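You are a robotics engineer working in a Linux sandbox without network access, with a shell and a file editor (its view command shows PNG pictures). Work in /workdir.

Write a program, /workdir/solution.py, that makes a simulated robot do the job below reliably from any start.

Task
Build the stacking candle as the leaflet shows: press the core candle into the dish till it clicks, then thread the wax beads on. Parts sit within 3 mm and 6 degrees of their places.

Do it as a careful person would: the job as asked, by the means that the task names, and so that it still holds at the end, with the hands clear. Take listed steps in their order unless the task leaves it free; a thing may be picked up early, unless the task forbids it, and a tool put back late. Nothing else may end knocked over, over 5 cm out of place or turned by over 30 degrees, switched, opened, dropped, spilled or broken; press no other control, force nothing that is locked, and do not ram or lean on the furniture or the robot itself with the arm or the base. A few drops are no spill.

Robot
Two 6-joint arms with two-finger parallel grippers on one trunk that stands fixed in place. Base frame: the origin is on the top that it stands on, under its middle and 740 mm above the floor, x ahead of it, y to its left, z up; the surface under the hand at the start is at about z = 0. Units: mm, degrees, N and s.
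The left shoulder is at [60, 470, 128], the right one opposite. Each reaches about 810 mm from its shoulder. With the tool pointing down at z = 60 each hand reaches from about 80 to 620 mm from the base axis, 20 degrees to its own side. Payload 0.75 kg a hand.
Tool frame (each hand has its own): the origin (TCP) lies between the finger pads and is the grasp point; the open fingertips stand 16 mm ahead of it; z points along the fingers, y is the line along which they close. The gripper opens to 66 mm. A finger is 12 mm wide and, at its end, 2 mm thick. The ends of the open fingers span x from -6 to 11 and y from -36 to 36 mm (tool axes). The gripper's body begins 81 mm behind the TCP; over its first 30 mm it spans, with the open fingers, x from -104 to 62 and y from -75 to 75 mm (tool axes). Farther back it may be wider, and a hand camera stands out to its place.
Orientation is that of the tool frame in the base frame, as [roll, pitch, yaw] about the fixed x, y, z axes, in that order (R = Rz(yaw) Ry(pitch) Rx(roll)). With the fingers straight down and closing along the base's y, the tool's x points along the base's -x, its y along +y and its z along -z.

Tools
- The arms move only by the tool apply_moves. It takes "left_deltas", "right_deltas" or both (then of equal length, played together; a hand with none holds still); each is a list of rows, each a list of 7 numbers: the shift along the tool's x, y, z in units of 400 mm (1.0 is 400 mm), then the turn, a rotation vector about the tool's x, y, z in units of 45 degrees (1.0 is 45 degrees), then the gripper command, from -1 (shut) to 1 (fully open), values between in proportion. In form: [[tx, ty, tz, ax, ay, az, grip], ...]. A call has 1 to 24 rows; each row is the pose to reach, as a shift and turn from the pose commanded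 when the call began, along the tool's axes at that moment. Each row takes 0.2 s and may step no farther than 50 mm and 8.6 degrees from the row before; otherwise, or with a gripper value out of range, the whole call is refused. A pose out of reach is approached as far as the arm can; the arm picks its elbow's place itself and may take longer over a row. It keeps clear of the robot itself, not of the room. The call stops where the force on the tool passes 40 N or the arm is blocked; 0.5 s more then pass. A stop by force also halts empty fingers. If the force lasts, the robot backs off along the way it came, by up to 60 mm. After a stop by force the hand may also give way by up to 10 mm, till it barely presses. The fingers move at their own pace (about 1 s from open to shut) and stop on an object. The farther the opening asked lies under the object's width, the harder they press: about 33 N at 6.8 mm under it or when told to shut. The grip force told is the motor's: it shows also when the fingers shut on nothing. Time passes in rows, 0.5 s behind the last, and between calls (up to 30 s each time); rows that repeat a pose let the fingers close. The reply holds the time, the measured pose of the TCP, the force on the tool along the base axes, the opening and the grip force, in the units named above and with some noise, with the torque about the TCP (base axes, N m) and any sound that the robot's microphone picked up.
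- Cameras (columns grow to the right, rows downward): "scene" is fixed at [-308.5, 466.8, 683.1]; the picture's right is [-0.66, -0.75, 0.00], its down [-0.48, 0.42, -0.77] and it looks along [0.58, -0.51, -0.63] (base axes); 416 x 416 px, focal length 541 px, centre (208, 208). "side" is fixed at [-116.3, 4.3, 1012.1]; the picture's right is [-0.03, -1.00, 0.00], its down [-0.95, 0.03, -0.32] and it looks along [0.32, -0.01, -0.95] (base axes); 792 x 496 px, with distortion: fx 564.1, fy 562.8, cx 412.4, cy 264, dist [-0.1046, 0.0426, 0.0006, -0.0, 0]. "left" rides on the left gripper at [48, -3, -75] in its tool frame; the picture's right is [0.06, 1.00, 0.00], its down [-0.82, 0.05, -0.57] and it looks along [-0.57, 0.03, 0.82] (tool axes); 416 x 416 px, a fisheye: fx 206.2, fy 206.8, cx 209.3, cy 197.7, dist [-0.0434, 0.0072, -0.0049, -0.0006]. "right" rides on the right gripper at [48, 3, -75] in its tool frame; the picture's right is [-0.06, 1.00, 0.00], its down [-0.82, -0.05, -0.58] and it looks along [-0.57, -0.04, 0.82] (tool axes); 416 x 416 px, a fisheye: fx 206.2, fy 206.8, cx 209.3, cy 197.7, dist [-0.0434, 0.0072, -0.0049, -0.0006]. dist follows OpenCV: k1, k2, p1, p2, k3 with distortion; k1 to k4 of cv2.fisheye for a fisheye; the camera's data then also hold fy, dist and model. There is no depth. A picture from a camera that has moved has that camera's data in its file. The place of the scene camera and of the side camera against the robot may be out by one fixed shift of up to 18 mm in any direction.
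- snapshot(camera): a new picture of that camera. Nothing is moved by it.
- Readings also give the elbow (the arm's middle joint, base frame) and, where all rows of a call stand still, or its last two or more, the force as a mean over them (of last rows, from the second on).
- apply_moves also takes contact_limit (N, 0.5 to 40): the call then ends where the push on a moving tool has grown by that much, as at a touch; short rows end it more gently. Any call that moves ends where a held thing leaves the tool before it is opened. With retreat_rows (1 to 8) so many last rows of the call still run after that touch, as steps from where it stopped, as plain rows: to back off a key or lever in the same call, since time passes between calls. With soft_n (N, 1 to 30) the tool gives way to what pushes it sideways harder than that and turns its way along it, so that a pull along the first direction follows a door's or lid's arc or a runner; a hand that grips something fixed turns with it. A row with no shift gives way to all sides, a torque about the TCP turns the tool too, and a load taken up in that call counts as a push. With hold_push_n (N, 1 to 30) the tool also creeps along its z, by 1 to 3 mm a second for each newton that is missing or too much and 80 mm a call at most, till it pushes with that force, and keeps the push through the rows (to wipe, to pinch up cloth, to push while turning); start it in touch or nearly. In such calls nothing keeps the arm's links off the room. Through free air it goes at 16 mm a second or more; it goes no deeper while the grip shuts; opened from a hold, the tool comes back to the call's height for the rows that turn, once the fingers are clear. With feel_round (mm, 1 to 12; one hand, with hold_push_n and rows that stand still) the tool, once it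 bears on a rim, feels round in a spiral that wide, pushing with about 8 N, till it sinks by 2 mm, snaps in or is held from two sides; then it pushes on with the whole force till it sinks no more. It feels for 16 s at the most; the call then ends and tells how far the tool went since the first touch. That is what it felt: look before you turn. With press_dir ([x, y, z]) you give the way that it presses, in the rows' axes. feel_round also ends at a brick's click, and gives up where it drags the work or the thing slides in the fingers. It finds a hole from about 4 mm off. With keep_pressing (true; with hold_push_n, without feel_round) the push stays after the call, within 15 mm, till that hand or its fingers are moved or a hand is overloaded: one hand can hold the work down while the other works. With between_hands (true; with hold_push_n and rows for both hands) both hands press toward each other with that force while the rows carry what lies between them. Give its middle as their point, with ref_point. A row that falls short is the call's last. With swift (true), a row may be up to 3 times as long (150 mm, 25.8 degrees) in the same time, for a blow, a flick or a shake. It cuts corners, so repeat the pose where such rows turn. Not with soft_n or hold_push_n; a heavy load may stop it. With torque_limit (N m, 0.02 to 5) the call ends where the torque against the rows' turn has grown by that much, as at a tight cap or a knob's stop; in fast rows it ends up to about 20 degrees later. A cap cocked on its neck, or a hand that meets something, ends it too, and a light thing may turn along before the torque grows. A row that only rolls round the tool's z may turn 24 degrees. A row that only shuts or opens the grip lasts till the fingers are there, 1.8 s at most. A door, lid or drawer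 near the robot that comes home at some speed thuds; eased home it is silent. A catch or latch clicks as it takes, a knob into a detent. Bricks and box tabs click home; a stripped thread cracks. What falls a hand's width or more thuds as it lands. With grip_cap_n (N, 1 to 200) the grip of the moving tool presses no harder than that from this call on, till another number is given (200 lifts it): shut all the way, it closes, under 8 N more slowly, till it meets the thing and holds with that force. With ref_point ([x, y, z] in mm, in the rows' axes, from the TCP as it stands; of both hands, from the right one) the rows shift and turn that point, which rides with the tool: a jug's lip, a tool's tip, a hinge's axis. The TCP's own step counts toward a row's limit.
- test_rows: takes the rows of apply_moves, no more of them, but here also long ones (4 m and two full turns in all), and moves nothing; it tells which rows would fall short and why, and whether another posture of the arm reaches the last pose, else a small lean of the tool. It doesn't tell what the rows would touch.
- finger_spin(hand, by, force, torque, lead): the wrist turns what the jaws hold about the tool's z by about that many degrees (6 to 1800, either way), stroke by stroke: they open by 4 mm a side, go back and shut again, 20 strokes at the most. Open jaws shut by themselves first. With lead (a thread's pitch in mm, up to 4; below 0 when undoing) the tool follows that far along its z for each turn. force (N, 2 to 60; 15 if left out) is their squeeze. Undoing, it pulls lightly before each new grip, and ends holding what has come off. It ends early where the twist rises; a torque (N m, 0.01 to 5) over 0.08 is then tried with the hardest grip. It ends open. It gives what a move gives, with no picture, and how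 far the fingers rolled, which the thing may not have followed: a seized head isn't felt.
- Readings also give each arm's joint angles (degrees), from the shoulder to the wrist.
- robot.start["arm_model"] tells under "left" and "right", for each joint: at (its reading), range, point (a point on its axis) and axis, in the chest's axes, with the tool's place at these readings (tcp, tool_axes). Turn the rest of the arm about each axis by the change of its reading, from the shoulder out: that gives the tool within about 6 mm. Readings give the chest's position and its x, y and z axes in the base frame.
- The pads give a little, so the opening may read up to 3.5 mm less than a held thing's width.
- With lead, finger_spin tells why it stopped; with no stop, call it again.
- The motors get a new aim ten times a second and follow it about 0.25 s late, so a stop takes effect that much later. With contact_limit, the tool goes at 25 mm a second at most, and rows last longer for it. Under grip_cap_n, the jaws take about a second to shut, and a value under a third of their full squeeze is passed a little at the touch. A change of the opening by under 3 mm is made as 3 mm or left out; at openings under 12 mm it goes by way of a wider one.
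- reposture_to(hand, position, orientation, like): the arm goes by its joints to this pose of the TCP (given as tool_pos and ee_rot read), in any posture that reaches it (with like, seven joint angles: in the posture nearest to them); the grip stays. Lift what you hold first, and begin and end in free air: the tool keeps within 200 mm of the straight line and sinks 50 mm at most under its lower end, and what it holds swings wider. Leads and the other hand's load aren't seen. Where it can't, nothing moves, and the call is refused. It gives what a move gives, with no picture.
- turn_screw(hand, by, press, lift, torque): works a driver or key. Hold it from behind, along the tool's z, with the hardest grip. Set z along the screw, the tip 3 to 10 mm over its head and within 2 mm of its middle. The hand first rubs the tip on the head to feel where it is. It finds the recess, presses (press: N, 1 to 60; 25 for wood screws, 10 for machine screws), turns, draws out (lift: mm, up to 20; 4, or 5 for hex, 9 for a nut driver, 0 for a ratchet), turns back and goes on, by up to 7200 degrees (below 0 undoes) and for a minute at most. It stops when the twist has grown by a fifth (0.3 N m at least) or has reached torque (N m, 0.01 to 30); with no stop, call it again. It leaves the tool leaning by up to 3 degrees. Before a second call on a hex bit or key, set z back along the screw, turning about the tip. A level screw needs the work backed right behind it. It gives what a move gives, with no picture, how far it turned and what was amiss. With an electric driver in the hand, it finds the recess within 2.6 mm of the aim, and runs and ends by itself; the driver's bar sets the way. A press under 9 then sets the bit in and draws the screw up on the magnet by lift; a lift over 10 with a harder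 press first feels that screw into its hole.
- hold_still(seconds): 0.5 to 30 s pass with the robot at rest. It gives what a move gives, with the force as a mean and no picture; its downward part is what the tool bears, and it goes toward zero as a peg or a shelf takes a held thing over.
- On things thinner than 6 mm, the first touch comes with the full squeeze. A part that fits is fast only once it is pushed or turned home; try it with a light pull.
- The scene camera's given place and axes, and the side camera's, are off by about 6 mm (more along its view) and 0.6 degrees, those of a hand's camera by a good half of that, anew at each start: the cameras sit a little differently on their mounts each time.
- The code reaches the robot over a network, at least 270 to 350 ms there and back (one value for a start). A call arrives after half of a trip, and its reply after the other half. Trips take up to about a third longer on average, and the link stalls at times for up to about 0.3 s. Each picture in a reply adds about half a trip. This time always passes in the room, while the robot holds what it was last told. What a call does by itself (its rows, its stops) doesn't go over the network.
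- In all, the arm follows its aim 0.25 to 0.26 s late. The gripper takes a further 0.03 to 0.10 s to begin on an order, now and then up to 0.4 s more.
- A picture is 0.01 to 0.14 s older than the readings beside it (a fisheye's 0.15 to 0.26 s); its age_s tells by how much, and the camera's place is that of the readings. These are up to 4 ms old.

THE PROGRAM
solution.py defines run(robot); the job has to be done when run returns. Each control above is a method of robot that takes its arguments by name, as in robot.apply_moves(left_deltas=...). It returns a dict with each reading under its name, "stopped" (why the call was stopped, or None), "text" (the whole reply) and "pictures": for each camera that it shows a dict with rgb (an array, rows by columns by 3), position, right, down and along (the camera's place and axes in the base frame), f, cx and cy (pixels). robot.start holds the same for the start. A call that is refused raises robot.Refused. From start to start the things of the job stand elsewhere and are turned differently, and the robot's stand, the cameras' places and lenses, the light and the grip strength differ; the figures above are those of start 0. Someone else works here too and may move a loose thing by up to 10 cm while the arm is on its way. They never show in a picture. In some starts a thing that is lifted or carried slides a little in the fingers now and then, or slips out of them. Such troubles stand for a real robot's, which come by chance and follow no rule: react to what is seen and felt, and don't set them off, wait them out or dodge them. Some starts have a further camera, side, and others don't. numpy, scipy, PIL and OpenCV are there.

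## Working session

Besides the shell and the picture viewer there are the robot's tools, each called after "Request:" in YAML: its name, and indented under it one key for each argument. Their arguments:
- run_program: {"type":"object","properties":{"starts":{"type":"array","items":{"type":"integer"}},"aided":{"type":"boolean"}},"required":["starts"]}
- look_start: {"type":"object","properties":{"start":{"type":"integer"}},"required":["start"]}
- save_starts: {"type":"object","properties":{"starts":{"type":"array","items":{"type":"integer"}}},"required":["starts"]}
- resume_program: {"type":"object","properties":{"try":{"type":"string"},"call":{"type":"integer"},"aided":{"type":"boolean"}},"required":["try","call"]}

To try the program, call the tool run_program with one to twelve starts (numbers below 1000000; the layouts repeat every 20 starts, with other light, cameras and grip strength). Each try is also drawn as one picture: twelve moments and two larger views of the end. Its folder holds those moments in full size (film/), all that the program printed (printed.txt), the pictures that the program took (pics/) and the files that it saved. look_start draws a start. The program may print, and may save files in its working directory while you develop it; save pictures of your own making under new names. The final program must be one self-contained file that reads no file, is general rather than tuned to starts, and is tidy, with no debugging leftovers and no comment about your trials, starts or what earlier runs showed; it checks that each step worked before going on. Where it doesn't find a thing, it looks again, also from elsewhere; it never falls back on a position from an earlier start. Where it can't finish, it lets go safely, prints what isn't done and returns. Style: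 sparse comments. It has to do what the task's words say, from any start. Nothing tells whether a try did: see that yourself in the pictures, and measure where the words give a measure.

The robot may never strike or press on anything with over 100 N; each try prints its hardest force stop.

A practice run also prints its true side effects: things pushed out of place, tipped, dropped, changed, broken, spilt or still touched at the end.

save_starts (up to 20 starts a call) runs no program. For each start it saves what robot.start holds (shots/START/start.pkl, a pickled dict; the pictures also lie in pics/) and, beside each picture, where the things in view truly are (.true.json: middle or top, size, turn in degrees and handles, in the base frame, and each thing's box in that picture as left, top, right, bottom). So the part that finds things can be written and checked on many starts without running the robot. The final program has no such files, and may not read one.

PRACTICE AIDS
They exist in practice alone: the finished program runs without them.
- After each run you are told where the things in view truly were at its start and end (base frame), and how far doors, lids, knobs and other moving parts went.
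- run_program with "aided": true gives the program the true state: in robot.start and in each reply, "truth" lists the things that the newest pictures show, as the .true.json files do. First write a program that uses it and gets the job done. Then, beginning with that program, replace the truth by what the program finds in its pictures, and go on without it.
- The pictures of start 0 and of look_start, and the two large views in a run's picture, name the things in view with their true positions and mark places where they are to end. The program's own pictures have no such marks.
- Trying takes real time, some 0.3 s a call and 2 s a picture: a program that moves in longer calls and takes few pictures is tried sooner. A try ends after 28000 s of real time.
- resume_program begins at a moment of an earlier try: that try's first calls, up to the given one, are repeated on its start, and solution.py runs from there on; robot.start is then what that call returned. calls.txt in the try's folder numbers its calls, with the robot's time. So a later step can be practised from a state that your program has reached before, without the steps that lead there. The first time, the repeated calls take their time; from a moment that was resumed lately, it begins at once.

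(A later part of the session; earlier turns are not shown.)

```bash
cd /workdir; cat src/e_scene.py src/f_motion.py
```

```text
# ---------------------------------------------------------------- the scene

def mean_over(votes, mask):
    return cv2.filter2D(votes, -1, mask / mask.sum(), borderType=cv2.BORDER_CONSTANT)


def patches(votes, radius):
    """Where the votes form a round patch with nothing like it around."""
    d = norm(grid(*[np.arange(-20, 21) * Scene.CELL] * 2)) - radius
    return mean_over(votes, d < 0) - mean_over(votes, (d > 7) & (d < 20))


def stripes(votes, axes):
    """Where the votes form a stripe as long as the core, with nothing like it on either side."""
    along, across = np.moveaxis(grid(*[np.arange(-26, 27) * Scene.CELL] * 2) @ axes, -1, 0)
    inner, *sides = (mean_over(votes, (np.abs(along) < 100) & (np.abs(across - off) < 5)) for off in (0, 17, -17))
    return inner - np.max(sides, 0)


class Scene:
    """Where the board, the parts and the obstacles are."""
    CELL, MAST, REACH = 4, 55.0, 220.0

    def __init__(self):
        self.board, self.mast = None, np.zeros(2)
        self.dish, self.core, self.beads = Dish(), Core(), make_beads()
        self.holder = Part('holder', TABLE, [(-11, 22), (11, 22)])
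        self.cells = grid(range(-60, 640, self.CELL), range(-560, 560, self.CELL), [0])[:, :, 0]

    def things(self, skip=()):
        return [t for t in (self.dish, self.core, self.holder, *self.beads) if t.p is not None and t not in skip]

    def distance(self, X, skip=()):
        """How far points are from the mast and the parts."""
        return np.min([norm(X[..., :2] - self.mast) - self.MAST] + [t.distance(X) for t in self.things(skip)], 0)

    def leeway(self, X):
        """How far points are from where other things may stand: behind the board and beyond its ends."""
        over = (X - self.board.p) @ self.board.R
        behind, beside = over[..., 0] - Board.HALF[0], np.abs(over[..., 1]) - Board.HALF[1]
        return np.minimum(outside(25 - behind, X[..., 2] - 270), outside(30 - beside, X[..., 2] - 170))

    def clearance(self, X, skip=()):
        if self.core.p is None and self.dish.p is None:
            return np.minimum(self.distance(X), X[..., 2] - 240)
        return np.min([self.distance(X, skip), self.board.distance(X), self.leeway(X)], 0)

    def floor(self, X, part):
        """The height of what a part would rest on at these points."""
        below = [] if part is self.dish else self.things((part, self.core, *self.dish.mounted))
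        return np.max([Board.TOP * (self.board.beyond(X) < 0)] + [thing.roof(X) for thing in below], 0)

    def rest(self, part, floor=Board.TOP):
        """Lets the part tip till it rests on a level floor of this height."""
        axis = part.R[:, 2]
        if part.standing:
            part.R = swing(axis, UP * np.sign(axis[2])) @ part.R
        for step in () if part.standing else [5] * 9 + [1] * 5:
            turns = rot(np.vstack([0 * UP, circle(12) * step])) @ part.R
            part.R = turns[np.argmax((turns[:, 2] @ part.corners.T).min(1) + 0.06 * step * (np.arange(13) == 0))]
        part.p = np.r_[part.p[:2], floor - (part.corners @ part.R[2]).min()]

    def examine(self, part, views, reach=10, thorough=False):
        """Fits a part near where it is thought to be: on a level floor, or propped up where the floor has steps."""
        start, eye, fits = part.p, np.mean([view.eye for view in views], 0), []
        beyond, upright = self.board.beyond(start), part.standing and part not in self.beads
        floors = [Board.TOP] * int(beyond < 8) + [0] * int(beyond > (part.radius - 16 if part.standing else -8))
        steps = not upright and np.ptp(self.floor(part.placed(part.skin() * 1.3), part)) > 4
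        if part is self.core:
            part.sunk = 2 * self.holder.half * upright
        for k, R in enumerate([part.R] + part.attitudes() * thorough):
            for floor in floors + [None] * int(steps):
                part.p, part.R = start, R
                if floor is None and k:
                    X = part.placed(part.skin())
                    part.p = start + UP * np.max(self.floor(X, part) - X[:, 2])
                elif floor is not None:
                    if k and part.standing and angle(R[:, 2], UP) % 180 > 1:
                        continue
                    self.rest(part, floor)
                flat = floor is not None and part.standing
                lean, rise = (0.3, 0.4) if flat else (5, 1.5) if floor is not None else (7, 4 if k else 2)
                part.p = start + (start - eye) * (part.p[2] - start[2]) / min(start[2] - eye[2], -60)
                for reaches, doubt in ((np.geomspace(reach * 1.5, 5, 3), reach), ((4, 3), 2)):
                    if floor is not None:
                        self.rest(part, floor)
                    turn = 0.01 if flat and not part.sides else 20
                    share, matched, _ = fit(views, part, [doubt, doubt, rise, lean, lean, turn], reaches)
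                propped = floor is None and (part is self.core or abs(part.R[2, 2]) < 0.982)
                trust = (1 if flat else 0.85 * (floor is not None or propped)) * (0.95 if k else 1)
                fits.append((share, matched, trust, part.p, part.R))
        return best_fit(part, fits) if fits else 0

    def examine_held(self, part, view):
        """Fits the part in the hand, which can only have slid and turned between the pads."""
        axes, (p, R), fits = np.kron(np.eye(2), view.R), (part.p, part.R), []
        spread = axes @ np.diag(part.PLAY ** 2) @ axes.T
        if part is self.core:
            spread[:3, :3] += np.outer(R[:, 2], R[:, 2]) * 3 ** 2
        tries = [(1, 0, 1), (4, 0, 0.85)] + [(2, turn, 0.8) for turn in (-36, -18, 18, 36) if part in self.beads]
        for wider, turn, trust in tries:
            if turn and fits[0][0] > 0.56 and part.sides + part.fallen == 0:
                break
            part.p, part.R = p, rot(view.R[:, 1] * turn) @ R
            reaches = (14, 9, 6, 4, 3) if wider == 1 else (26, 20, 14, 9, 6, 4, 3)
            share, matched, _ = fit([view], part, spread * wider ** 2, reaches, swell=part.SWELL)
            fits.append((share, matched, trust, part.p, part.R))
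        return best_fit(part, fits)

    def examine_dish(self, view, load=None, lean=0.25):
        """Fits the dish, with the core if that is in. Tells whether it is there."""
        if load:
            view.hide(view.project(load.placed(load.corners * 1.05)))
        self.rest(self.dish)
        before = self.dish.p, self.dish.R
        share, matched, _ = fit([view], self.dish, [5, 5, 0.5, lean, lean, 0.01], (16, 10, 6, 4, 3))
        there = share > 0.3 and matched > 15
        if not there:
            self.dish.p, self.dish.R = before
        self.dish.carry()
        return there

    def examine_seat(self, part, view):
        """Tells whether the view shows the part mounted in its place."""
        seat, before = self.dish.seat(part), part.p
        part.p, part.R = seat, self.board.R
        if part is self.core:
            part.sunk = Dish.DEPTH
        share, matched, _ = fit([view], part, [2, 2, 2, 2, 2, 4], (8, 5, 4, 3))
        off, part.p = norm(part.p - seat), before
        return share > 0.35 and matched > 10 and off < 6

    def update(self, part, view):
        """Follows up the part in a new view, and any bead that has been moved. Tells whether the part shows."""
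        for bead in self.beads:
            if bead is not part and bead.p is not None and bead not in self.dish.mounted:
                before = bead.p, bead.R
                moved = not self.confirm(bead, view) and self.seek(bead, [view], around=bead.p, least=0.55)
                if not moved or norm(bead.p - before[0]) < 25 or view.shows(bead.placed(bead.corners)) < 0.9:
                    bead.p, bead.R = before
        return self.confirm(part, view, thorough=part is not self.core) or self.seek(part, [view], around=part.p)

    def confirm(self, part, view, thorough=False):
        before = part.p, part.R
        if view.shows(part.p) and self.examine(part, [view], thorough=thorough) > 0.4:
            return True
        part.p, part.R = before
        return False

    def votes(self, part, views, z):
        """How much the views speak for the part's colour at each cell at this height."""
        X, total, weight = self.cells + z * UP, 0, 0.15
        for view in views:
            rgb, clear = view.sample(view.project(X))
            sight = clear * ramp(angle(X - view.eye, -UP), 80, 40)
            total, weight = total + part.likeness(rgb) * sight, weight + sight
        return total / weight

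    def charts(self, part, views):
        """Charts of where the part is likely to be, each with its height and turn there."""
        if part is not self.core:
            for z in (22, 42) if part.fallen else (22,):
                yield patches(self.votes(part, views, z), 0.45 * part.width), z, np.eye(3)
            return
        shaft = np.mean([patches(self.votes(part, views, z), 5) for z in range(50, 181, 26)], 0)
        yield shaft * (self.board.beyond(self.cells) < 100 * part.fallen), Board.TOP + part.half, np.eye(3)
        for z in (12, 26) if part.fallen else ():
            votes = self.votes(part, views, z)
            for R in aim(np.arange(0, 180, 5), 90):
                yield stripes(votes, R[:2, [2, 1]]), z, R

    def guesses(self, part, views, around):
        """Likely poses of a part, from its colour."""
        charts, heights, turns = zip(*self.charts(part, views))
        allowed = (self.board.beyond(self.cells) < self.REACH) & (norm(self.cells[..., :2] - self.mast) > self.MAST + 5)
        if around is not None:
            allowed &= norm((self.cells - around)[..., :2]) < 125
        for other in self.things((part, self.holder, self.dish) if part is self.core else (part, *self.dish.mounted)):
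            allowed &= norm((self.cells - other.p)[..., :2]) > min(other.radius, 25)
        for _ in range(3):
            k, i, j = np.unravel_index(np.argmax(np.array(charts) * allowed), np.shape(charts))
            if charts[k][i, j] < 0.08:
                return
            allowed &= norm(self.cells - self.cells[i, j]) > 35
            yield self.cells[i, j] + heights[k] * UP, turns[k], charts[k][i, j]

    def seek(self, part, views, around=None, least=0.42):
        """Looks for a part anywhere in these views. Tells whether it was found."""
        before, found = (part.p, part.R), []
        for part.p, part.R, vote in list(self.guesses(part, views, around)):
            near = sorted(views, key=lambda v: norm(v.eye - part.p) + 1000 * (not v.shows(part.p)))[:3]
            if not found or vote > 0.4 * found[0][2]:
                share = self.examine(part, [v for v in near if v.shows(part.p)] or near, thorough=True)
                found.append((share + 0.5 * vote, share, vote, part.p, part.R))
        _, share, _, *pose = max(found, key=lambda f: f[0], default=(0, 0, 0))
        part.p, part.R = pose if share > least else before
        if part is self.dish:
            part.carry()
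        return share > least


# ---------------------------------------------------------------- moving and looking

class Rig:
    """The robot with its soft arms, and the moves and looks that it can make."""
    CLOSE = np.array([0.12, 0.15, 0.15, 0.4, 0.25, 0.5])
    MARGIN = 30.0

    def __init__(self, robot):
        self.robot, self.scene = robot, Scene()
        self.arms = [Arm(name, robot.start) for name in ('left', 'right')]
        self.random = np.random.default_rng(0)
        self.clicked = False

    def call(self, arm, command, tool, **arguments):
        try:
            reply = getattr(self.robot, tool)(**arguments)
        except self.robot.Refused as refusal:
            arm.synced = False
            raise Trouble(f'a move was refused: {refusal}') from None
        arm.command, arm.parked = command, False
        for each in self.arms:
            each.read(reply)
            if reply['stopped']:
                each.command, each.synced = pose_in(reply, each.name), False
        self.clicked |= 'snap' in str(reply.get('heard'))
        if arm.load and not arm.holds(arm.load):
            raise Trouble(f'the {arm.load.name} left the fingers')
        if reply['stopped']:
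            raise Trouble(f'the {arm.name} arm was stopped: {reply["stopped"]}')

    def play(self, arm, commands):
        """Commands these joint angles, one to a row."""
        (p0, R0), (p, R) = arm.command, arm.nominal(np.array(commands))
        rows = np.c_[(p - p0) @ R0 / 400, rotvec(R0.T @ R) / 45, np.full(len(p), 2 * arm.grip / OPEN - 1)]
        self.call(arm, (p[-1], R[-1]), 'apply_moves', **{arm.name + '_deltas': rows.tolist()})

    def set_grip(self, arm, opening):
        arm.grip = min(opening, OPEN)
        self.play(arm, [arm.joints(*arm.command)] * 4)

    def sync(self, arm, p, R):
        """A short move by the joints, after which the commanded pose is known exactly."""
        angles = Rotation.from_matrix(R).as_euler('xyz', degrees=True).tolist()
        self.call(arm, (p, R), 'reposture_to', hand=arm.name, position=p.tolist(), orientation=angles, like=arm.angles)
        arm.synced = True

    def drive(self, arm, aims, insist=False, free=True):
        """Leads the joints through these readings, commanding each one ahead by what it trails."""
        start, command = arm.q, arm.joints(*arm.command)
        low, high = arm.lag.T
        if insist:
            low, high = np.minimum(low, command - start), np.maximum(high, command - start)
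        held, way, commands = start, np.zeros(6), [command]
        for q in aims:
            moving = np.abs(q - held) > self.CLOSE
            held, way = np.where(moving, q, held), np.where(moving, np.sign(q - held), way)
            commands.append(np.where(way == 0, command, q + np.where(way > 0, high, low)))
        self.play(arm, ndimage.uniform_filter1d(commands + commands[-1:], 3, axis=0, mode='nearest'))
        if free:
            for j in np.flatnonzero((arm.q - start) * way > 0.25):
                known = arm.lag[j, int(way[j] > 0)]
                arm.lag[j, int(way[j] > 0)] += 0.4 * np.clip(commands[-1][j] - arm.q[j] - known, -0.5, 0.5)

    def follow(self, arm, path, pace, free=True):
        p, R = arm.nominal(path)
        steps = np.maximum(norm(np.diff(p, axis=0)) / pace, norm(rotvec(R[1:] @ inv(R[:-1]))) / 6.5)
        way = np.r_[0, np.cumsum(steps + 1e-6)]
        calls = int(way[-1] / 13) + 1
        for k in range(calls):
            t = np.linspace(0, 1, int(1.5 * way[-1] / calls) + 3)[1:]
            at = (k + t * t * (3 - 2 * t)) * way[-1] / calls
            self.drive(arm, np.array([np.interp(at, way, joint) for joint in path.T]).T, free=free)

    def reach(self, arm, p, R, pace=15, settle=0, free=True):
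        """Moves the tool in a straight line to this true pose."""
        (p0, R0), t = arm.pose(), np.linspace(0, 1, 12)[:, None]
        path = arm.solve(p0 + (p - p0) * t, rot(rotvec(R @ R0.T) * t) @ R0)
        if arm.slack(path).min() < min(-3, arm.slack(arm.q) - 0.5):
            raise Trouble(f'a pose is out of the {arm.name} arm\'s reach')
        if (np.abs(path[-1] - arm.q) > self.CLOSE).any():
            self.follow(arm, path, pace, free)
        for _ in range(settle):
            if (np.abs(path[-1] - arm.q) > self.CLOSE).any() and norm(arm.pose()[0] - p) > 0.7:
                self.drive(arm, path[[-1, -1]], insist=True, free=free)

    def route(self, arm, goal):
        """The corners of a way by the joints that keeps clear of everything."""
        opening = arm.opening if arm.load else max(arm.grip, arm.opening)
        ends, radii = arm.spheres(np.array([arm.q, goal]), opening)
        room = self.scene.clearance(ends, [arm.load]) - radii
        slack = min(arm.slack(arm.q), arm.slack(goal), 0) - 1

        def clear(q, margin):
            X = arm.spheres(q, opening)[0]
            wanted = np.minimum(margin, (room[:, None] - 2 + margin / 150 * norm(X - ends[:, None])).min(0))
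            return (self.scene.clearance(X, [arm.load]) - radii > wanted).all(-1) & (arm.slack(q) > slack)

        for margin in (self.MARGIN, self.MARGIN / 2, self.MARGIN / 4):
            nodes = arm.q + (goal - arm.q) * self.random.uniform(-0.3, 1.3, (300, 1)).clip(0, 1)
            nodes += self.random.normal(0, [12, 15, 15, 15, 15, 15], (300, 6)) * self.random.uniform(0.3, 1.5, (300, 1))
            nodes = np.vstack([arm.q, goal, nodes[clear(nodes, margin * 1.3)]])
            cost = norm((nodes[:, None] - nodes) * [1, 1, 1, 0.4, 0.5, 0.3]) + 12
            for _ in range(400):
                before, way = dijkstra(cost, indices=1, return_predecessors=True)[1], [0]
                while before[way[-1]] >= 0:
                    way.append(before[way[-1]])
                if way[-1] != 1:
                    break
                for a, b in zip(way, way[1:]):
                    if not clear(np.linspace(nodes[a], nodes[b], int(cost[a, b] / 1.5)), margin).all():
                        cost[a, b] = cost[b, a] = 0
                        break
                else:
                    return nodes[way[1:]]
        raise Trouble(f'the {arm.name} arm finds no clear way')

    def travel(self, arm, p, R):
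        for other in self.arms:
            if other is not arm and not other.parked:
                self.park(other)
        self.go(arm, p, R)

    def go(self, arm, p, R):
        if not arm.synced:
            with suppress(Trouble):
                self.sync(arm, *arm.command)
        arm.shift, arm.twist = np.zeros(3), np.eye(3)
        for corner in self.route(arm, arm.solve(p, R)):
            self.follow(arm, np.linspace(arm.q, corner, 30), 25 if arm.load else 35)

    def park(self, arm):
        self.go(arm, np.array([330.0, 400.0 * arm.side, 320.0]), aim(-25 * arm.side, 10))
        arm.parked = True

    def rise(self, arm):
        """Lifts the hand from where it starts, leaning it outward as far as that needs."""
        p, R = pose_in(self.robot.start, arm.name)
        p[2] = max(p[2], 310)
        poses = rot(unit(np.cross(p - arm.shoulder, UP)) * np.arange(0, 51, 5)[:, None]) @ R
        self.sync(arm, p, poses[np.argmax(arm.slack(arm.joints(p, poses)).clip(None, 5))])

    def align(self, arm, picture):
        """Finds the board in an arm's first picture. The very first one fixes the frame."""
        view = arm.view(picture, arm.opening)
        seen = Board.seek(view)
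        gain = seen and seen.gain(view)
        if gain is None:
            return None
        view.balance(gain)
        if self.scene.board is None:
            if fit([view], seen, [15, 15, 0.01, 0.01, 0.01, 3], (30, 20))[1] < 5:
                return None
            self.scene.board, arm.prior[[0, 6, 7]] = seen, (8, 60, 60)
            arm.doubt = np.diag(arm.prior ** 2)
        board = self.scene.board
        turn = board.R @ seen.R.T
        view.p, view.R = board.p + turn @ (view.p - seen.p), turn @ view.R
        fit([view], board, [12, 12, 8, 4, 4, 4], (30, 20, 14, 10), mover=view)
        return view

    def look(self, arm):
        """A picture from the hand's camera, placed by the board's edges; None till the board has been seen."""
        picture = self.robot.snapshot(camera=arm.name)['pictures'][arm.name]
        if arm.opening > OPEN - 1 and len(arm.mounts) < 5:
            arm.find_fingers(picture)
        view = arm.view(picture, arm.opening) if arm.sightings else self.align(arm, picture)
        if view and arm.locate(view, self.scene.board):
            arm.anchor(view)
            gain = self.scene.board.gain(view)
            arm.gains += [] if gain is None else [gain]
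        elif arm.sightings:
            view.p, view.R = arm.pose()
        return view if arm.sightings else None
```

```bash
cd /workdir; cat src/g_plan.py
```

```text
# ---------------------------------------------------------------- choosing grips

class Planner(Rig):
    """Chooses the arm and the grip with which a part can be both picked up and put in its place."""
    PAD, END = np.array([3.5, 0, 9.5]), np.array([3.5, 0, 16])
    BACK, LIFT = 75.0, 60.0

    def __init__(self, robot):
        super().__init__(robot)
        self.tried, self.aside = [], None

    def rate(self, arm, p, R, opening, part, spare=3.0):
        """The cost of each row of tool poses, endless where one is out of reach or touches something."""
        q = arm.solve(p, R)
        slack = arm.slack(q).min(-1)
        cost, able = np.full(len(q), np.inf), slack > spare
        if able.any():
            X, radii = arm.spheres(q[able], opening, loaded=False)
            ground, near, leeway = ((d - radii).min((1, 2)) for d in (
                self.scene.board.distance(X), self.scene.distance(X, [part]), self.scene.leeway(X)))
            cost[able] = (3 * np.exp(-slack[able] / 9) + 3 * np.exp(-near.clip(0) / 8) + (15 - leeway).clip(0) / 20
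                          + np.where((ground > spare / 2) & (near > spare), 0, np.inf))
        return cost

    def opening_for(self, part):
        return min(part.width + 22, OPEN)

    def heights(self, part):
        """The heights of the part's middle between which it has to come straight down onto its place."""
        mouth = self.scene.dish.p[2]
        if part is self.scene.core:
            return mouth + part.half + 25, mouth + part.half - Dish.DEPTH - 12
        tip = mouth - Dish.DEPTH + 2 * self.scene.core.half
        return tip + part.half + 22, max(self.scene.dish.seat(part)[2] + 4, tip - 100)

    def placing(self, arm, part, held, spare=3.0):
        """The best turn of the part over the dish for this grip, with its cost."""
        turns = np.arange(0, 360, 7.5)
        Q = self.scene.board.R @ spin(2, turns)
        R = (Q @ held[1].T)[:, None]
        middles = self.scene.dish.p * [1, 1, 0] + np.linspace(*self.heights(part), 3)[:, None] * UP
        p = middles - R @ held[0]
        p = np.concatenate([p, p[:, -1:] - R[..., 2] * self.BACK / 2], 1)
        cost = self.rate(arm, p, R, self.opening_for(part), part, spare)
        if part.light and part is not self.scene.core:
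            cost += 0.8 * (R[:, 0, :, 2] @ self.scene.board.R[:, 0]).clip(0)  # it would not show against the leaflet
        if part.sides:
            cost += 2.5 * (turns % (360 / part.sides) != 0)
        return cost.min(), Q[cost.argmin()]

    def taking(self, arm, part, p, R, spare=3.0):
        """The cost of coming in to each of these tool poses, and of lifting the part from there."""
        p, R = p[:, None], R[:, None]
        p = np.concatenate([p, p - R[..., 2] * self.BACK / 2, p - R[..., 2] * self.BACK, p + UP * self.LIFT], 1)
        return self.rate(arm, p, R, self.opening_for(part), part, spare)

    def grips(self, part, tilts):
        """Each arm's best grip at these tilts to the part's axis: cost, arm, pose in the hand, the part's axes."""
        azimuths = np.arange(90, 450, 360 / part.sides if part.sides else 15)
        for axes in [part.R] + [part.R @ FLIP] * part.reversible:
            for tilt in tilts:
                if part.half * abs(np.cos(np.radians(tilt))) > 80:
                    continue
                spots = part.grips(tilt)
                along, up, price = np.tile(spots, (len(azimuths), 1)).T[..., None]
                turn = inv(aim(azimuths.repeat(len(spots)), tilt))
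                R = axes @ inv(turn)
                offset = self.PAD - along * turn[..., 2] - up * R[:, 2] * [1, 0, 1]
                p = part.p - (R @ offset[..., None])[..., 0]
                for arm in self.arms:
                    cost = self.taking(arm, part, p, R) + price[:, 0] + 2 * alike(R, self.tried, 25)
                    cost += norm(arm.solve(p - R[..., 2] * self.BACK, R) - arm.q).clip(0, 40) / 60
                    k = cost.argmin()
                    if np.isfinite(cost[k]):
                        yield cost[k], arm, (offset[k], turn[k]), axes

    def direct(self, part):
        """The best grip with which the part can go straight to its place, if there is any."""
        options = [(cost + self.placing(arm, part, held)[0] + abs(angle(held[1][:, 2], -UP) - 40) / 15, arm, held, axes)
                   for cost, arm, held, axes in self.grips(part, (20, 28, 34, 40, 45, 55, 65))]
        cost, *best = min(options, key=lambda option: option[0], default=[np.inf])
        return best if cost < 12 else None

    def free_places(self, part, R):
        """Poses in which the part may be set down on the board, resting like this, and the room about each."""
        board, stand_in = self.scene.board, copy(part)
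        stand_in.R = R
        self.scene.rest(stand_in)
        x, y, yaw = grid(range(-90, 91, 45), range(-225, 226, 45), range(0, 360, 30)).reshape(-1, 3).T
        p, R = board.p + np.c_[x, y, 0 * x + stand_in.p[2] + 2 - Board.TOP] @ board.R.T, spin(2, yaw) @ stand_in.R
        X = p[:, None] + part.skin()[::5] @ inv(R)
        room = np.minimum(self.scene.distance(X, [part]), 10 - board.beyond(X)).min(1)
        return p[room > 20], R[room > 20], room[room > 20]

    def detour(self, part):
        """A grip, and a pose to set the part down in from which it can then go to its place."""
        ways = [np.eye(3)] * (part in self.scene.beads) + [aim(0, 90)] * (not part.reversible)
        tilts = (0, 20, 40, 65, 90, 115, 140, 160, -20, -40, -65, -90, -115, -140, -160)
        options, before = sorted(self.grips(part, tilts), key=lambda option: option[0]), (part.p, part.R)
        for way in ways:
            p, R, room = self.free_places(part, way)
            for _, arm, held, axes in options:
                tool = R @ held[1].T
                cost = self.taking(arm, part, p - tool @ held[0], tool) + 30 / room + norm(p - part.p) / 300
                for k in np.argsort(cost)[:30:6]:
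                    part.p, part.R = p[k], R[k]
                    works = np.isfinite(cost[k]) and self.direct(part)
                    part.p, part.R = before
                    if works:
                        self.aside = p[k], R[k]
                        return arm, held, axes
        part.lost = True
        raise Trouble(f'there is no way to take the {part.name}')

    def plan(self, part):
        """The arm and the part's pose in that hand; `aside` tells where it has to be set down first."""
        self.aside = None
        arm, held, part.R = self.direct(part) or self.detour(part)
        return arm, held

    def plan_pose(self, point, offset, tilts, heights, opening, part=None, unlike=()):
        """An arm and a tool pose that has the point at this offset, with room to move up and down."""
        azimuth, tilt = grid(range(0, 360, 15), tilts).reshape(-1, 2).T
        R = aim(azimuth, tilt)
        p = point - R @ offset
        cost = np.array([self.rate(arm, p[:, None] + np.outer(heights, UP), R[:, None], opening, part) + 0.5 * arm.parked
                         for arm in self.arms])
        cost += tilt / 5 + 3 * alike(R, unlike, 70) + self.random.uniform(0, 0.5, cost.shape)
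        if not np.isfinite(cost.min()):
            raise Trouble('a place is out of both hands\' reach')
        a, k = np.unravel_index(cost.argmin(), cost.shape)
        return self.arms[a], p[k], R[k]
```

```bash
cd /workdir; cat src/h_job.py
```

```text
# ---------------------------------------------------------------- the job

class Builder(Planner):
    # Places to look from, for the left arm: x, y, z, azimuth and tilt of the tool.
    STATIONS = [(310, 290, 315, -35, 0), (200, 150, 310, 0, 0), (190, 240, 310, -90, 0),
                (400, 210, 295, -90, 0), (330, 330, 310, 10, 0)]
    MORE_STATIONS = [(250, 60, 300, -120, 5), (300, 130, 300, 0, 0), (380, 60, 290, -60, 20), (250, 330, 300, 80, 0)]
    TRIES = 12

    def visit(self, arm, p, R):
        arm.grip = arm.grip if arm.load else OPEN
        self.travel(arm, p, R)
        return self.look(arm)

    def tour(self, arm, stations):
        for x, y, z, azimuth, tilt in stations:
            view = self.visit(arm, np.array([x, y * arm.side, z], float), aim(azimuth * arm.side, tilt))
            if view:
                yield view

    def look_at(self, point, views=()):
        """A view of this point from close by, and from another side than these views."""
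        return self.visit(*self.plan_pose(point, [-55, 0, 115], [0, 15, 30], [0], OPEN, unlike=[v.R for v in views]))

    def survey(self):
        scene, views = self.scene, []
        for arm in self.arms:
            self.rise(arm)
        for arm in self.arms:
            seen = list(self.tour(arm, self.STATIONS))
            if len(arm.sightings) < 4:
                seen += self.tour(arm, self.MORE_STATIONS)
            if len(arm.sightings) < 2:
                raise Defeat(f'the {arm.name} hand does not see the work board')
            if not views:
                arm.recentre([scene.board, *seen])
            views += seen[1:]
        scene.mast = np.mean([arm.error[6:8] for arm in self.arms], 0)
        for part in [part for part in (scene.dish, scene.core, *scene.beads) if not scene.seek(part, views)]:
            self.search(part)
        scene.holder.p = scene.core.p * [1, 1, 0] + (Board.TOP + scene.holder.half) * UP

    def roam(self):
        """Views from the stations and then from all over the table."""
        for stations in (self.STATIONS, self.MORE_STATIONS):
            for arm in sorted(self.arms, key=lambda arm: arm.parked):
                yield from self.tour(arm, stations)
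        for y, x in grid(range(-400, 401, 160), (80, 250, 420)).reshape(-1, 2):
            with suppress(Trouble):
                yield self.look_at(np.array([x, y, 175]))

    def search(self, part):
        """Looks for a lost part from place after place. One that lies askew is then looked at from all sides."""
        part.fallen, views = part is not self.scene.dish, []
        for view in self.roam():
            views.append(view)
            if len(views) > 2 and self.scene.seek(part, views, least=0.6 if len(views) < 10 else 0.42):
                break
        else:
            raise Defeat(f'the {part.name} is nowhere to be seen')
        if part.fallen and part.R[2, 2] < 0.999:
            views = []
            for _ in range(3):
                views.append(self.look_at(part.p, views))
            self.scene.seek(part, views, around=part.p)
        part.lost = False

    def pose_for(self, p, R, held):
        """The tool pose that goes with this pose of the part."""
        R = R @ held[1].T
        return p - R @ held[0], R

    def near(self, arm, p, R, distance, turn):
        at, axes = arm.pose()
        return norm(at - p) < distance and norm(rotvec(R @ axes.T)) < turn

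    def withdraw(self, arm):
        """Draws the hand back along its fingers, as far as the arm can."""
        p, R = arm.pose()
        way = p - np.linspace(0, self.BACK, 11)[:, None] * R[:, 2]
        slack = arm.slack(arm.solve(way, R))
        self.reach(arm, way[np.logical_and.accumulate(slack > min(-2, slack[0] - 0.1))][-1], R)

    def let_go(self, arm, part):
        arm.load = None
        self.set_grip(arm, self.opening_for(part))
        self.withdraw(arm)

    # Picking up

    def come_over(self, part):
        """Brings the open fingers round the part, looking on the way whether it still lies there."""
        seen_by = None
        for _ in range(10):
            arm, held = self.plan(part)
            p, R = self.pose_for(part.p, part.R, held)
            p = p - self.BACK * R[:, 2]
            if seen_by is arm and self.near(arm, p, R, 25, 20):
                if self.close_in(arm, part, held):
                    return arm
                self.withdraw(arm)
            else:
                arm.grip = self.opening_for(part)
                self.travel(arm, p, R)
            seen_by = arm
            if not self.scene.update(part, self.look(arm)):
                seen_by = None
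                self.search(part)
        raise Trouble(f'the fingers do not get round the {part.name}')

    def close_in(self, arm, part, held):
        planned = part.p
        self.tried.append(part.R @ held[1].T)
        for back in (self.BACK, 22, 0, 0, 0):
            p, R = self.pose_for(part.p, part.R, held)
            if back != 22 and self.near(arm, p - back * R[:, 2], R, 10 if back else 2.5, 4):
                continue
            if not np.isfinite(self.taking(arm, part, p[None], R[None], spare=0)):
                return False
            self.reach(arm, p - back * R[:, 2], R, settle=0 if back else 1)
            if self.scene.examine(part, [self.look(arm)], 6) < 0.25 or norm(part.p - planned) > 12:
                return False
        return self.near(arm, *self.pose_for(part.p, part.R, held), 5, 8)

    def fetch(self, part):
        arm = self.come_over(part)
        p, R = arm.pose()
        self.set_grip(arm, 0)
        if abs(arm.opening + 1 - part.width) > 4.5:
            self.let_go(arm, part)
            raise Trouble(f'the grip on the {part.name} is not right')
        arm.origin = part.p, part.R
        part.p = part.p - R[:, 1] * ((part.p - p) @ R[:, 1])
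        arm.take(part, p, R)
        p, R = arm.pose()
        self.reach(arm, p + 28 * UP, R, pace=8)
        self.reach(arm, p + self.LIFT * UP, R)
        return arm

    def put_back(self, arm):
        part = arm.load
        for _ in range(2):
            self.watch(arm)
            p, R = self.pose_for(*arm.origin, arm.held)
            self.travel(arm, p + self.LIFT * UP, R)
        self.reach(arm, p + 25 * UP, R, settle=2)
        self.reach(arm, p + UP, R, pace=6, free=False)
        part.p, part.R = arm.origin
        self.let_go(arm, part)

    # Putting in place

    def watch(self, arm):
        """Looks at how the part sits in the hand. Returns the view and the part's match."""
        view, part = self.look(arm), arm.load
        part.p, part.R = view.p + view.R @ arm.held[0], view.R @ arm.held[1]
        share = self.scene.examine_held(part, view)
        if share > 0.22:
            arm.take(part, view.p, view.R)
        return view, share

    def bring_over(self, arm):
        """Carries the load to above its place and gives the turn that it is to have there."""
        part, scene = arm.load, self.scene
        self.watch(arm)
        for _ in range(4):
            cost, Q = self.placing(arm, part, arm.held, spare=0)
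            if not np.isfinite(cost):
                raise Trouble(f'the {part.name} cannot be put in its place as it is held')
            planned = scene.dish.p
            self.travel(arm, *self.pose_for(np.r_[planned[:2], self.heights(part)[0]], Q, arm.held))
            view, _ = self.watch(arm)
            if not scene.examine_dish(view, part) and not scene.seek(scene.dish, [view]):
                self.search(scene.dish)
            elif norm(scene.dish.p - planned) < 15:
                return Q
        raise Trouble('the dish does not stay in its place')

    def lower(self, arm, Q, z, **options):
        """Moves the load's middle to this height on the candle's axis. Returns how far it stays above that."""
        p, R = self.pose_for(np.r_[self.scene.dish.p[:2], z], Q, arm.held)
        self.reach(arm, p, R, **options)
        return arm.pose()[0][2] - p[2]

    def centre(self, arm, Q, z, within, rounds):
        """Moves and looks till the load's lower end is on the candle's axis."""
        part = arm.load
        for _ in range(rounds):
            self.lower(arm, Q, z, settle=2)
            view, share = self.watch(arm)
            sure = self.scene.examine_dish(view, part) and share > 0.15
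            miss = norm((part.placed(-part.half * UP) - self.scene.dish.p)[:2])
            if sure and miss < within and angle(part.R[:, 2], UP) < 2.5:
                return True
        return sure and miss < 2 * within

    def insert(self, arm):
        """Sets the core into the socket and presses it as far as the grip allows."""
        scene, core = self.scene, self.scene.core
        core.sunk, self.clicked = 0, False
        Q = self.bring_over(arm)
        mouth = scene.dish.p[2] + core.half
        for _ in range(4):
            self.centre(arm, Q, mouth + 14, 3, 2)
            if not self.centre(arm, Q, mouth + 7, 1, 5):
                continue
            if all(self.lower(arm, Q, mouth - depth, pace=5, free=False) < 6.5 for depth in (2, 8, 11, 15)):
                return self.press(arm, 28)
            view, _ = self.watch(arm)  # the foot stands on the socket's rim, which tells how far off it is
            core.ground(view.eye, scene.dish.p[2])
            arm.take(core, view.p, view.R)
            p, R = arm.pose()
            self.reach(arm, p + 10 * UP, R)
        raise Trouble('the core does not go into the socket')

    def press(self, arm, most):
        """Presses straight down till it clicks, the force is reached or the fingers slide, and eases off."""
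        (p, R), (start, axes) = arm.command, arm.pose()
        for _ in range(28):
            off, turned = arm.pose()[0] - start, rotvec(arm.pose()[1] @ axes.T)
            if self.clicked or arm.force[2] > most or off[2] < -7:
                break
            p, R = p - 0.7 * off * [1, 1, 0] - 3 * UP, rot(-0.7 * turned) @ R
            self.play(arm, [arm.joints(p, R)] * 3)
        self.play(arm, np.linspace(arm.joints(*arm.command), arm.q + arm.lag.mean(1), 6))

    def push_home(self):
        """Presses the core on its shoulder, with the fingers shut round the wick."""
        scene, core = self.scene, self.scene.core
        arm, p, R = self.plan_pose(core.placed(core.SHOULDER * UP), self.END, range(8, 33, 4), (-20, 35), 24, core)
        arm.grip = 24
        self.travel(arm, p + 35 * UP, R)
        try:
            for above in (15, 1, 1, 1):
                if not scene.examine_dish(self.look(arm), lean=1):
                    raise Trouble('the core does not stand where it was')
                p = core.placed((core.SHOULDER + above) * UP) - R @ self.END
                if not self.near(arm, p, R, 1.5, 3):
                    self.reach(arm, p, R, settle=1)
            self.set_grip(arm, 0)
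            self.press(arm, 34)
        finally:
            self.set_grip(arm, 24)
            self.reach(arm, arm.pose()[0] + 35 * UP, R)
        if not self.clicked:
            raise Trouble('the core has not clicked')
        scene.examine_dish(self.look(arm))

    def thread(self, arm):
        """Leads the bead over the wick and down the core."""
        bead = arm.load
        Q = self.bring_over(arm)
        top, low = self.heights(bead)
        for _ in range(3):
            if self.centre(arm, Q, top - 8, 1.5, 4):
                steps = np.linspace(top - 8, low, int((top - low) / 18) + 2)[1:]
                if all(self.lower(arm, Q, z, pace=8, free=False) < 7 or z < top - 2 * bead.half - 55 for z in steps):
                    return
        raise Trouble(f'the {bead.name} does not go onto the core')

    # Checking, and getting over mishaps

    def empty(self, arm):
        """Lets go of what is on the candle or has slipped away, and puts anything else back."""
        part, scene = arm.load, self.scene
        p, R = arm.pose()
        off = p + R @ arm.held[0] - scene.dish.p
        on_candle = norm(off[:2]) < 12 and off[2] + scene.dish.p[2] < self.heights(part)[0] - 32
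        if arm.holds(part) and not on_candle:
            return self.put_back(arm)
        part.p, part.R, part.lost = scene.dish.seat(part), np.eye(3), True
        self.let_go(arm, part)

    def is_mounted(self, part):
        """Looks whether the part is in its place, from here and then from elsewhere."""
        scene, dish = self.scene, self.scene.dish
        arm = min(self.arms, key=lambda arm: arm.parked)
        for look in range(3):
            if look or norm((arm.pose()[0] - dish.p)[:2]) > 110:
                point = np.r_[dish.p[:2], max(dish.seat(part)[2], 110)]
                view = self.visit(*self.plan_pose(point, 100 * UP, [36, 40], [0], OPEN))
            else:
                view = self.look(arm)
            if (scene.examine_dish(view) or scene.seek(dish, [view], around=dish.p)) and scene.examine_seat(part, view):
                dish.mounted.append(part)
                dish.carry()
                return True
        return False

    def mount(self, part):
        """Gets one part into its place; after a mishap it takes stock and tries again."""
        mounted, self.tried = self.scene.dish.mounted, []
        for _ in range(self.TRIES):
            try:
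                for arm in self.arms:
                    if arm.load:
                        self.empty(arm)
                if part.lost and not self.is_mounted(part):
                    self.search(part)
                if part in mounted:
                    return self.clicked or self.push_home()
                arm = self.fetch(part)
                if self.aside:
                    arm.origin, part.fallen = self.aside, True
                else:
                    (self.insert if part is self.scene.core else self.thread)(arm)
            except MISHAPS as mishap:
                print(f'Mishap: {mishap}.')
                if part in mounted:
                    mounted.remove(part)
        raise Defeat(f'the {part.name} could not be put in its place')

    def finish(self):
        """Leaves the hands empty and clear, and says what is not done."""
        for arm in self.arms:
            with suppress(*MISHAPS):
                if arm.load:
                    self.empty(arm)
            with suppress(*MISHAPS):
                if arm.load:
                    self.let_go(arm, arm.load)
                if arm.sightings and not arm.parked:
                    self.park(arm)
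        scene = self.scene
        missing = [part.name for part in (scene.core, *scene.beads) if part not in scene.dish.mounted or not self.clicked]
        print(f'Not in place: {", ".join(missing)}.' if missing else 'The stacking candle is built.')


def run(robot):
    builder = Builder(robot)
    try:
        builder.survey()
        for part in (builder.scene.core, *builder.scene.beads):
            builder.mount(part)
    except (Defeat, *MISHAPS) as reason:
        print(f'Giving up: {reason}.')
    builder.finish()
```

```bash
cd /workdir; cat src/z_dev.py; cat dev/t29.py; cat dev/t21.py; cat dev/sm.py; cat dev/tr.sh; ls runs
```

```text
# ---- dev footer
import pickle as _pk, time as _tm, traceback as _tb
np.set_printoptions(precision=1, suppress=True, linewidth=220)
_LOG, _OUT, _T = [], [], {}
def _say(*a): _OUT.append(f'{len(_LOG)-1:4d} ' + ' '.join(f'{x:.2f}' if isinstance(x, float) else str(x) for x in a))
def _key(n): return 'dish' if n == 'candle dish' else n.split()[0]
class _Robot:
    def __init__(s, r):
        s.r, s.start, s.Refused = r, r.start, r.Refused; s.note('start', None, r.start)
    def note(s, n, k, r):
        _LOG.append((n, k, r))
        for t in r.get('truth', []):
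            k = _key(t['name']); o = _T.get(k); _T[k] = t
            if o and k not in ('grooved', 'stacking', 'candle', 'flower', 'lantern') and t['centre'][2] < 60 and abs(o['centre'][2] - t['centre'][2]) < 14 and norm(np.subtract(o['centre'], t['centre'])) > 4: _say('MOVED', k, o['centre'], t['centre'], t['tilt'])
        if r.get('stopped'): _say('STOP', r['stopped'])
        if r.get('heard'): _say('HEARD', r['heard'])
        if n != 'start' and 'out of reach' in r.get('text', ''): _say('OUT OF REACH')
    def __getattr__(s, n):
        def f(**k):
            r = getattr(s.r, n)(**k); s.note(n, k, r); return r
        return f
_G = [None]
def _true(part):
    t = _T.get(_key(part.name))
    if not t or _G[0] is None or part.p is None: return ''
    b0, b1 = _G[0]; M = b1.R @ b0.R.T
    p = b1.p + M @ (part.p - (15 * UP if part.name == 'dish' else 0) - b0.p)
    return f"err {p - t['centre']} tilt {angle(part.R[:, 2], UP):.0f}/{t['tilt']} true {np.array(t['centre'])}"
def _wrap(cls, name, after, before=None):
    f = getattr(cls, name)
    def g(s, *a, **k):
        if before: before(s, *a)
        r = f(s, *a, **k)
        if after: after(s, r, *a)
        return r
    setattr(cls, name, g)
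def _look(s, v, arm):
    if _G[0] is None and 'dish' in _T and s.scene.board:
        _G[0] = s.scene.board, Board(*_T['dish']['centre'][:2], _T['dish']['yaw'] + 90)
    if v is None: return _say('look none')
    n = len(arm.sightings); ok = n > getattr(arm, '_n', 0); arm._n = n
    v._i = len(_LOG) - 1; _LOG[-1][2]['view'] = dict(p=v.p, R=v.R, mount=v.mount, opening=arm.opening, gain=np.median(arm.gains[-9:], 0) if arm.gains else np.ones(3), ok=ok, board=(s.scene.board.p, s.scene.board.R),
        parts={t.name: (t.p, t.R) for t in s.scene.things()}, held=arm.held, load=arm.load and arm.load.name, sunk=s.scene.core.sunk, stack=len(s.scene.dish.mounted))
    _say('look', arm.name[0], 'ok' if ok else 'NOLOC', v.p, f'az {heading(v.R[:,2]):.0f} t {angle(v.R[:,2],-UP):.0f} shift', arm.shift)
_wrap(Rig, 'look', _look)
_F, _E = [None], []
_fit = fit
def fit(*a, **k):
    _F[0] = r = _fit(*a, **k); return r
_wrap(Scene, 'seek', lambda s, r, part, *a: (r or len(a[0]) > 1) and _say('  seek', part.name[:6], r, [round(float(e), 2) for e in _E][:12], part.p, _true(part)), lambda *a: _E.clear())
_wrap(Scene, 'examine_seat', lambda s, r, part, v: _say('  seat', part.name[:6], r, *_F[0][:2], np.array(_T.get(_key(part.name), {}).get('centre', []))))
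_print = print
def print(*a): _print(len(_LOG) - 1, *a); _say('PRINT', *a)
_wrap(Scene, 'update', lambda s, r, part, *a: _say('  update', part.name[:6], r, _true(part)))
_ex = Scene.examine
def _examine(s, part, views, reach=10):
    r = _ex(s, part, views, reach); _E.append(r)
    if reach == 6: _say('  examine', part.name[:6], r, _true(part))
    return r
Scene.examine = _examine
_wrap(Scene, 'examine_held', lambda s, r, part, v: _say('  held', part.name[:6], r, v.R.T @ (part.p - v.p), f'lean {angle(part.R[:,2], UP):.1f}', _true(part)))
_wrap(Scene, 'examine_dish', lambda s, r, v, load=None: _say('  dish', r, *_F[0][:2], s.dish.p, _true(s.dish), *(['miss', (load.placed(-load.half * UP) - s.dish.p)] if load else [])))
_wrap(Planner, 'plan', lambda s, r, part: _say('plan', part.name[:6], r[0].name, r[1][0], f'tilt {angle(r[1][1][:,2],-UP):.0f}'))
_wrap(Rig, 'route', lambda s, r, arm, goal: _say('route', arm.name[0], len(r), goal))
_wrap(Rig, 'reach', lambda s, r, arm, p, R: _say('  reach', p, 'off', arm.pose()[0] - p, f'{norm(rotvec(R @ arm.pose()[1].T)):.1f} F', arm.force))
_wrap(Rig, 'set_grip', lambda s, r, arm, o: _say('  grip', o, arm.opening))
def _play(s, r, arm, c):
    if getattr(s, '_pr', 0): _say('    press', arm.pose()[0], 'F', arm.force, arm.opening, f'{angle(arm.pose()[1][:,2], -UP):.1f}')
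_wrap(Rig, 'play', _play)
_wrap(Builder, 'press', lambda s, *a: setattr(s, '_pr', 0), lambda s, *a: setattr(s, '_pr', 1))
_wrap(Planner, 'detour', lambda s, r, part: _say('DETOUR', part.name[:6], s.aside[0], s.aside[1][:, 2]))
_FAULTS = {}
_ONLY = None
#FAULTS
_bring, _mount = Builder.bring_over, Builder.mount
def _bring_over(s, arm):
    part = arm.load; f = _FAULTS.get(_key(part.name))
    if f:
        r, z = f.pop(0); d = s.scene.dish.p
        if r == 'shift':
            d = d + 80 * circle(8)[int(z)]; s.scene.dish.p = d; s.scene.dish.carry(); return _bring(s, arm)
        s.watch(arm); c, Q = s.placing(arm, part, arm.held, spare=0)
        at = d + unit((part.p - d) * [1, 1, 0]) * r; at[2] = z
        p, R = s.pose_for(at, Q, arm.held)
        if arm.slack(arm.solve(p, R)) > 0:
            s.travel(arm, p, R); _say('DROP', part.name[:6], at); l, arm.load = arm.load, None
            s.set_grip(arm, part.width + 14); arm.load = l; s.set_grip(arm, 0)
    return _bring(s, arm)
Builder.bring_over = _bring_over
Builder.mount = lambda s, part: _mount(s, part) if _ONLY is None or _key(part.name) in _ONLY else None
_run = run
def run(robot):
    t0 = _tm.process_time()
    try: _run(_Robot(robot))
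    except Exception: _say(_tb.format_exc()); print(_tb.format_exc()[-400:])
    finally:
        for n, k, r in _LOG[1:]:
            r.pop('text', None) if not r.get('stopped') else None
        open('trace.txt', 'w').write('\n'.join(_OUT) + '\n'); _pk.dump(_LOG, open('log.pkl', 'wb')); print('calls', len(_LOG), 'cpu', round(_tm.process_time() - t0))
"""planner on awkward poses"""
from t21 import *
rng=np.random.default_rng(int(sys.argv[1])); stats={}
for s in range(0,20,2):
    P,posts=truth_scene(s); S=P.scene
    for k,part in enumerate([S.core]+S.beads):
        old=part.p,part.R
        if k in (0,3,5,7):
          for rep in range(2):
            part.fallen=True
            while True:
                part.p=S.dish.p+np.r_[rng.normal(0,[90,160]),0]; part.R=Rotation.random(random_state=rng).as_matrix() if k else aim(rng.uniform(0,360),90)
                S.rest(part,11*(S.board.beyond(part.p)<0)); X=part.placed(part.skin())
                if S.distance(X,[part]).min()>0 and S.leeway(X).min()>0 and S.board.distance(X).min()>-0.5: break
            t0=time.time(); tl=angle(part.R[:,2],UP)
            try: arm,held=P.plan(part); r='detour' if P.aside else 'direct'
            except Trouble: r='NONE'; print(s,part.name,part.p,part.R[:,2],'dist %.0f'%S.distance(X,[part]).min())
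            stats.setdefault((part.name[:5],int(round(tl/30)*30)),[]).append(r[:3]+('%d,%d'%(angle(held[1][:,2],-UP),time.time()-t0) if r!='NONE' else ''))
        part.p,part.R=old
        S.dish.mounted.append(part); S.dish.carry()
for k in sorted(stats): print(k,' '.join(stats[k]))
from lib import *
import json
class Fake:
    def __init__(s,st): s.start=st
def truth_scene(s):
    T={}; posts=[]
    for f in glob.glob(f'/workdir/shots/{s}/pics/*.true.json'):
        for t in json.load(open(f))['things']:
            T[key(t['name'])]=t
            if 'post' in t['name']: posts.append(t['centre'])
    P=Planner(Fake(pickle.load(open(f'/workdir/shots/{s}/start.pkl','rb')))); S=P.scene
    S.board=Board(*T['dish']['centre'][:2],T['dish']['yaw']+90)
    for part in [S.dish,S.core]+S.beads:
        t=T[key(part.name)]; part.p=np.array(t['centre'],float); part.R=spin(2,t['yaw']+(30 if part.sides==6 else 0))
        if t['tilt']%180<4: S.rest(part,11*(S.board.beyond(part.p)<3))
        else: part.R=rot(np.cross(UP,unit(S.board.beyond(part.p+np.eye(3))-S.board.beyond(part.p-np.eye(3))))*min(t['tilt'],180-t['tilt']))@part.R
    S.holder.p=S.core.p*[1,1,0]+22*UP
    py=posts[0][1]; px=max(p[0] for p in posts); px=408 if px in(408,348,288,228) else 458
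    for a in P.arms: a.q=a.solve(np.array([330.0, 400.0 * a.side, 320.0]), aim(-25 * a.side, 10))
    return P,np.array([[px-60*k,py] for k in range(4)])
def postgap(X,r,posts): return min((outside(norm(X[...,:2]-p)-11,X[...,2]-150)-r).min() for p in posts)
if __name__=='__main__':
  for s in range(20):
    P,posts=truth_scene(s); S=P.scene; o=f'{s:2d}'; t0=time.time()
    for part in [S.core]+S.beads:
        try: arm,held=P.plan(part)
        except Trouble as e: o+=f' {part.name[:3]}:NONE'; part.p=None; continue
        R=part.R@held[1].T; p=part.p-R@held[0]; q=arm.solve(np.array([p,p-75*R[:,2],p+60*UP]),R); X,r=arm.spheres(q,60)
        c,Q=P.placing(arm,part,held); R2=Q@held[1].T; g=postgap(X,r,posts)
        o+=' ASIDE'*bool(P.aside)+f' {part.name[:2]}:{arm.name[0]}{angle(held[1][:,2],-UP):.0f},{c:.1f}'+(f' P{g:.0f}' if g<30 else '')
        if part is S.core: pass
        S.dish.mounted.append(part); S.dish.carry()
    print(o,round(time.time()-t0,1))
"""summary of runs: sm.py prefix"""
import glob,sys,re
for d in sorted(glob.glob(f'/workdir/runs/{sys.argv[1]}*')):
    try: T=open(d+'/trace.txt').read().split('\n')
    except Exception: print(d,'no trace'); continue
    n=lambda p: sum(p in l for l in T)
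    print(d.split('/')[-1],'calls',[l for l in T if l[:4].strip().isdigit()][-1][:4],'noloc',n('NOLOC'),'plans',n(' plan '),'seatF',sum(' seat ' in l and 'False' in l for l in T),'dishF',n('dish False'),'press',n('  press'),'minheld',min([float(l[19:23]) for l in T if '  held ' in l],default=0),'minseat',min([float(l.split('True')[1].split()[0]) for l in T if ' seat ' in l and 'True' in l],default=0))
    for l in T:
        if re.search('MOVED|STOP|thud|OUT OF|Error',l) or ('PRINT' in l and 'is built' not in l): print('    ',re.sub(' +',' ',l)[:130])
#!/bin/sh
# tr.sh RUN from to [pattern]
awk -v a=$2 -v b=$3 '$1+0>=a && $1+0<=b' /workdir/runs/$1/trace.txt | grep -E "${4:-.}" | tr -s ' ' | cut -c1-170
002_start7
004_start0
005_start0
006_start0
007_start0
007_start10
007_start13
007_start19
007_start2
007_start24
007_start38
007_start7
008_start0
009_start0
010_start0
011_start0
012_start0
013_start0
014_start0
015_start0
016_start0
016_start21
016_start42
016_start63
017_start0
017_start21
017_start45
017_start63
018_start101
018_start102
018_start104
018_start106
018_start107
018_start108
018_start109
018_start110
018_start111
018_start112
```

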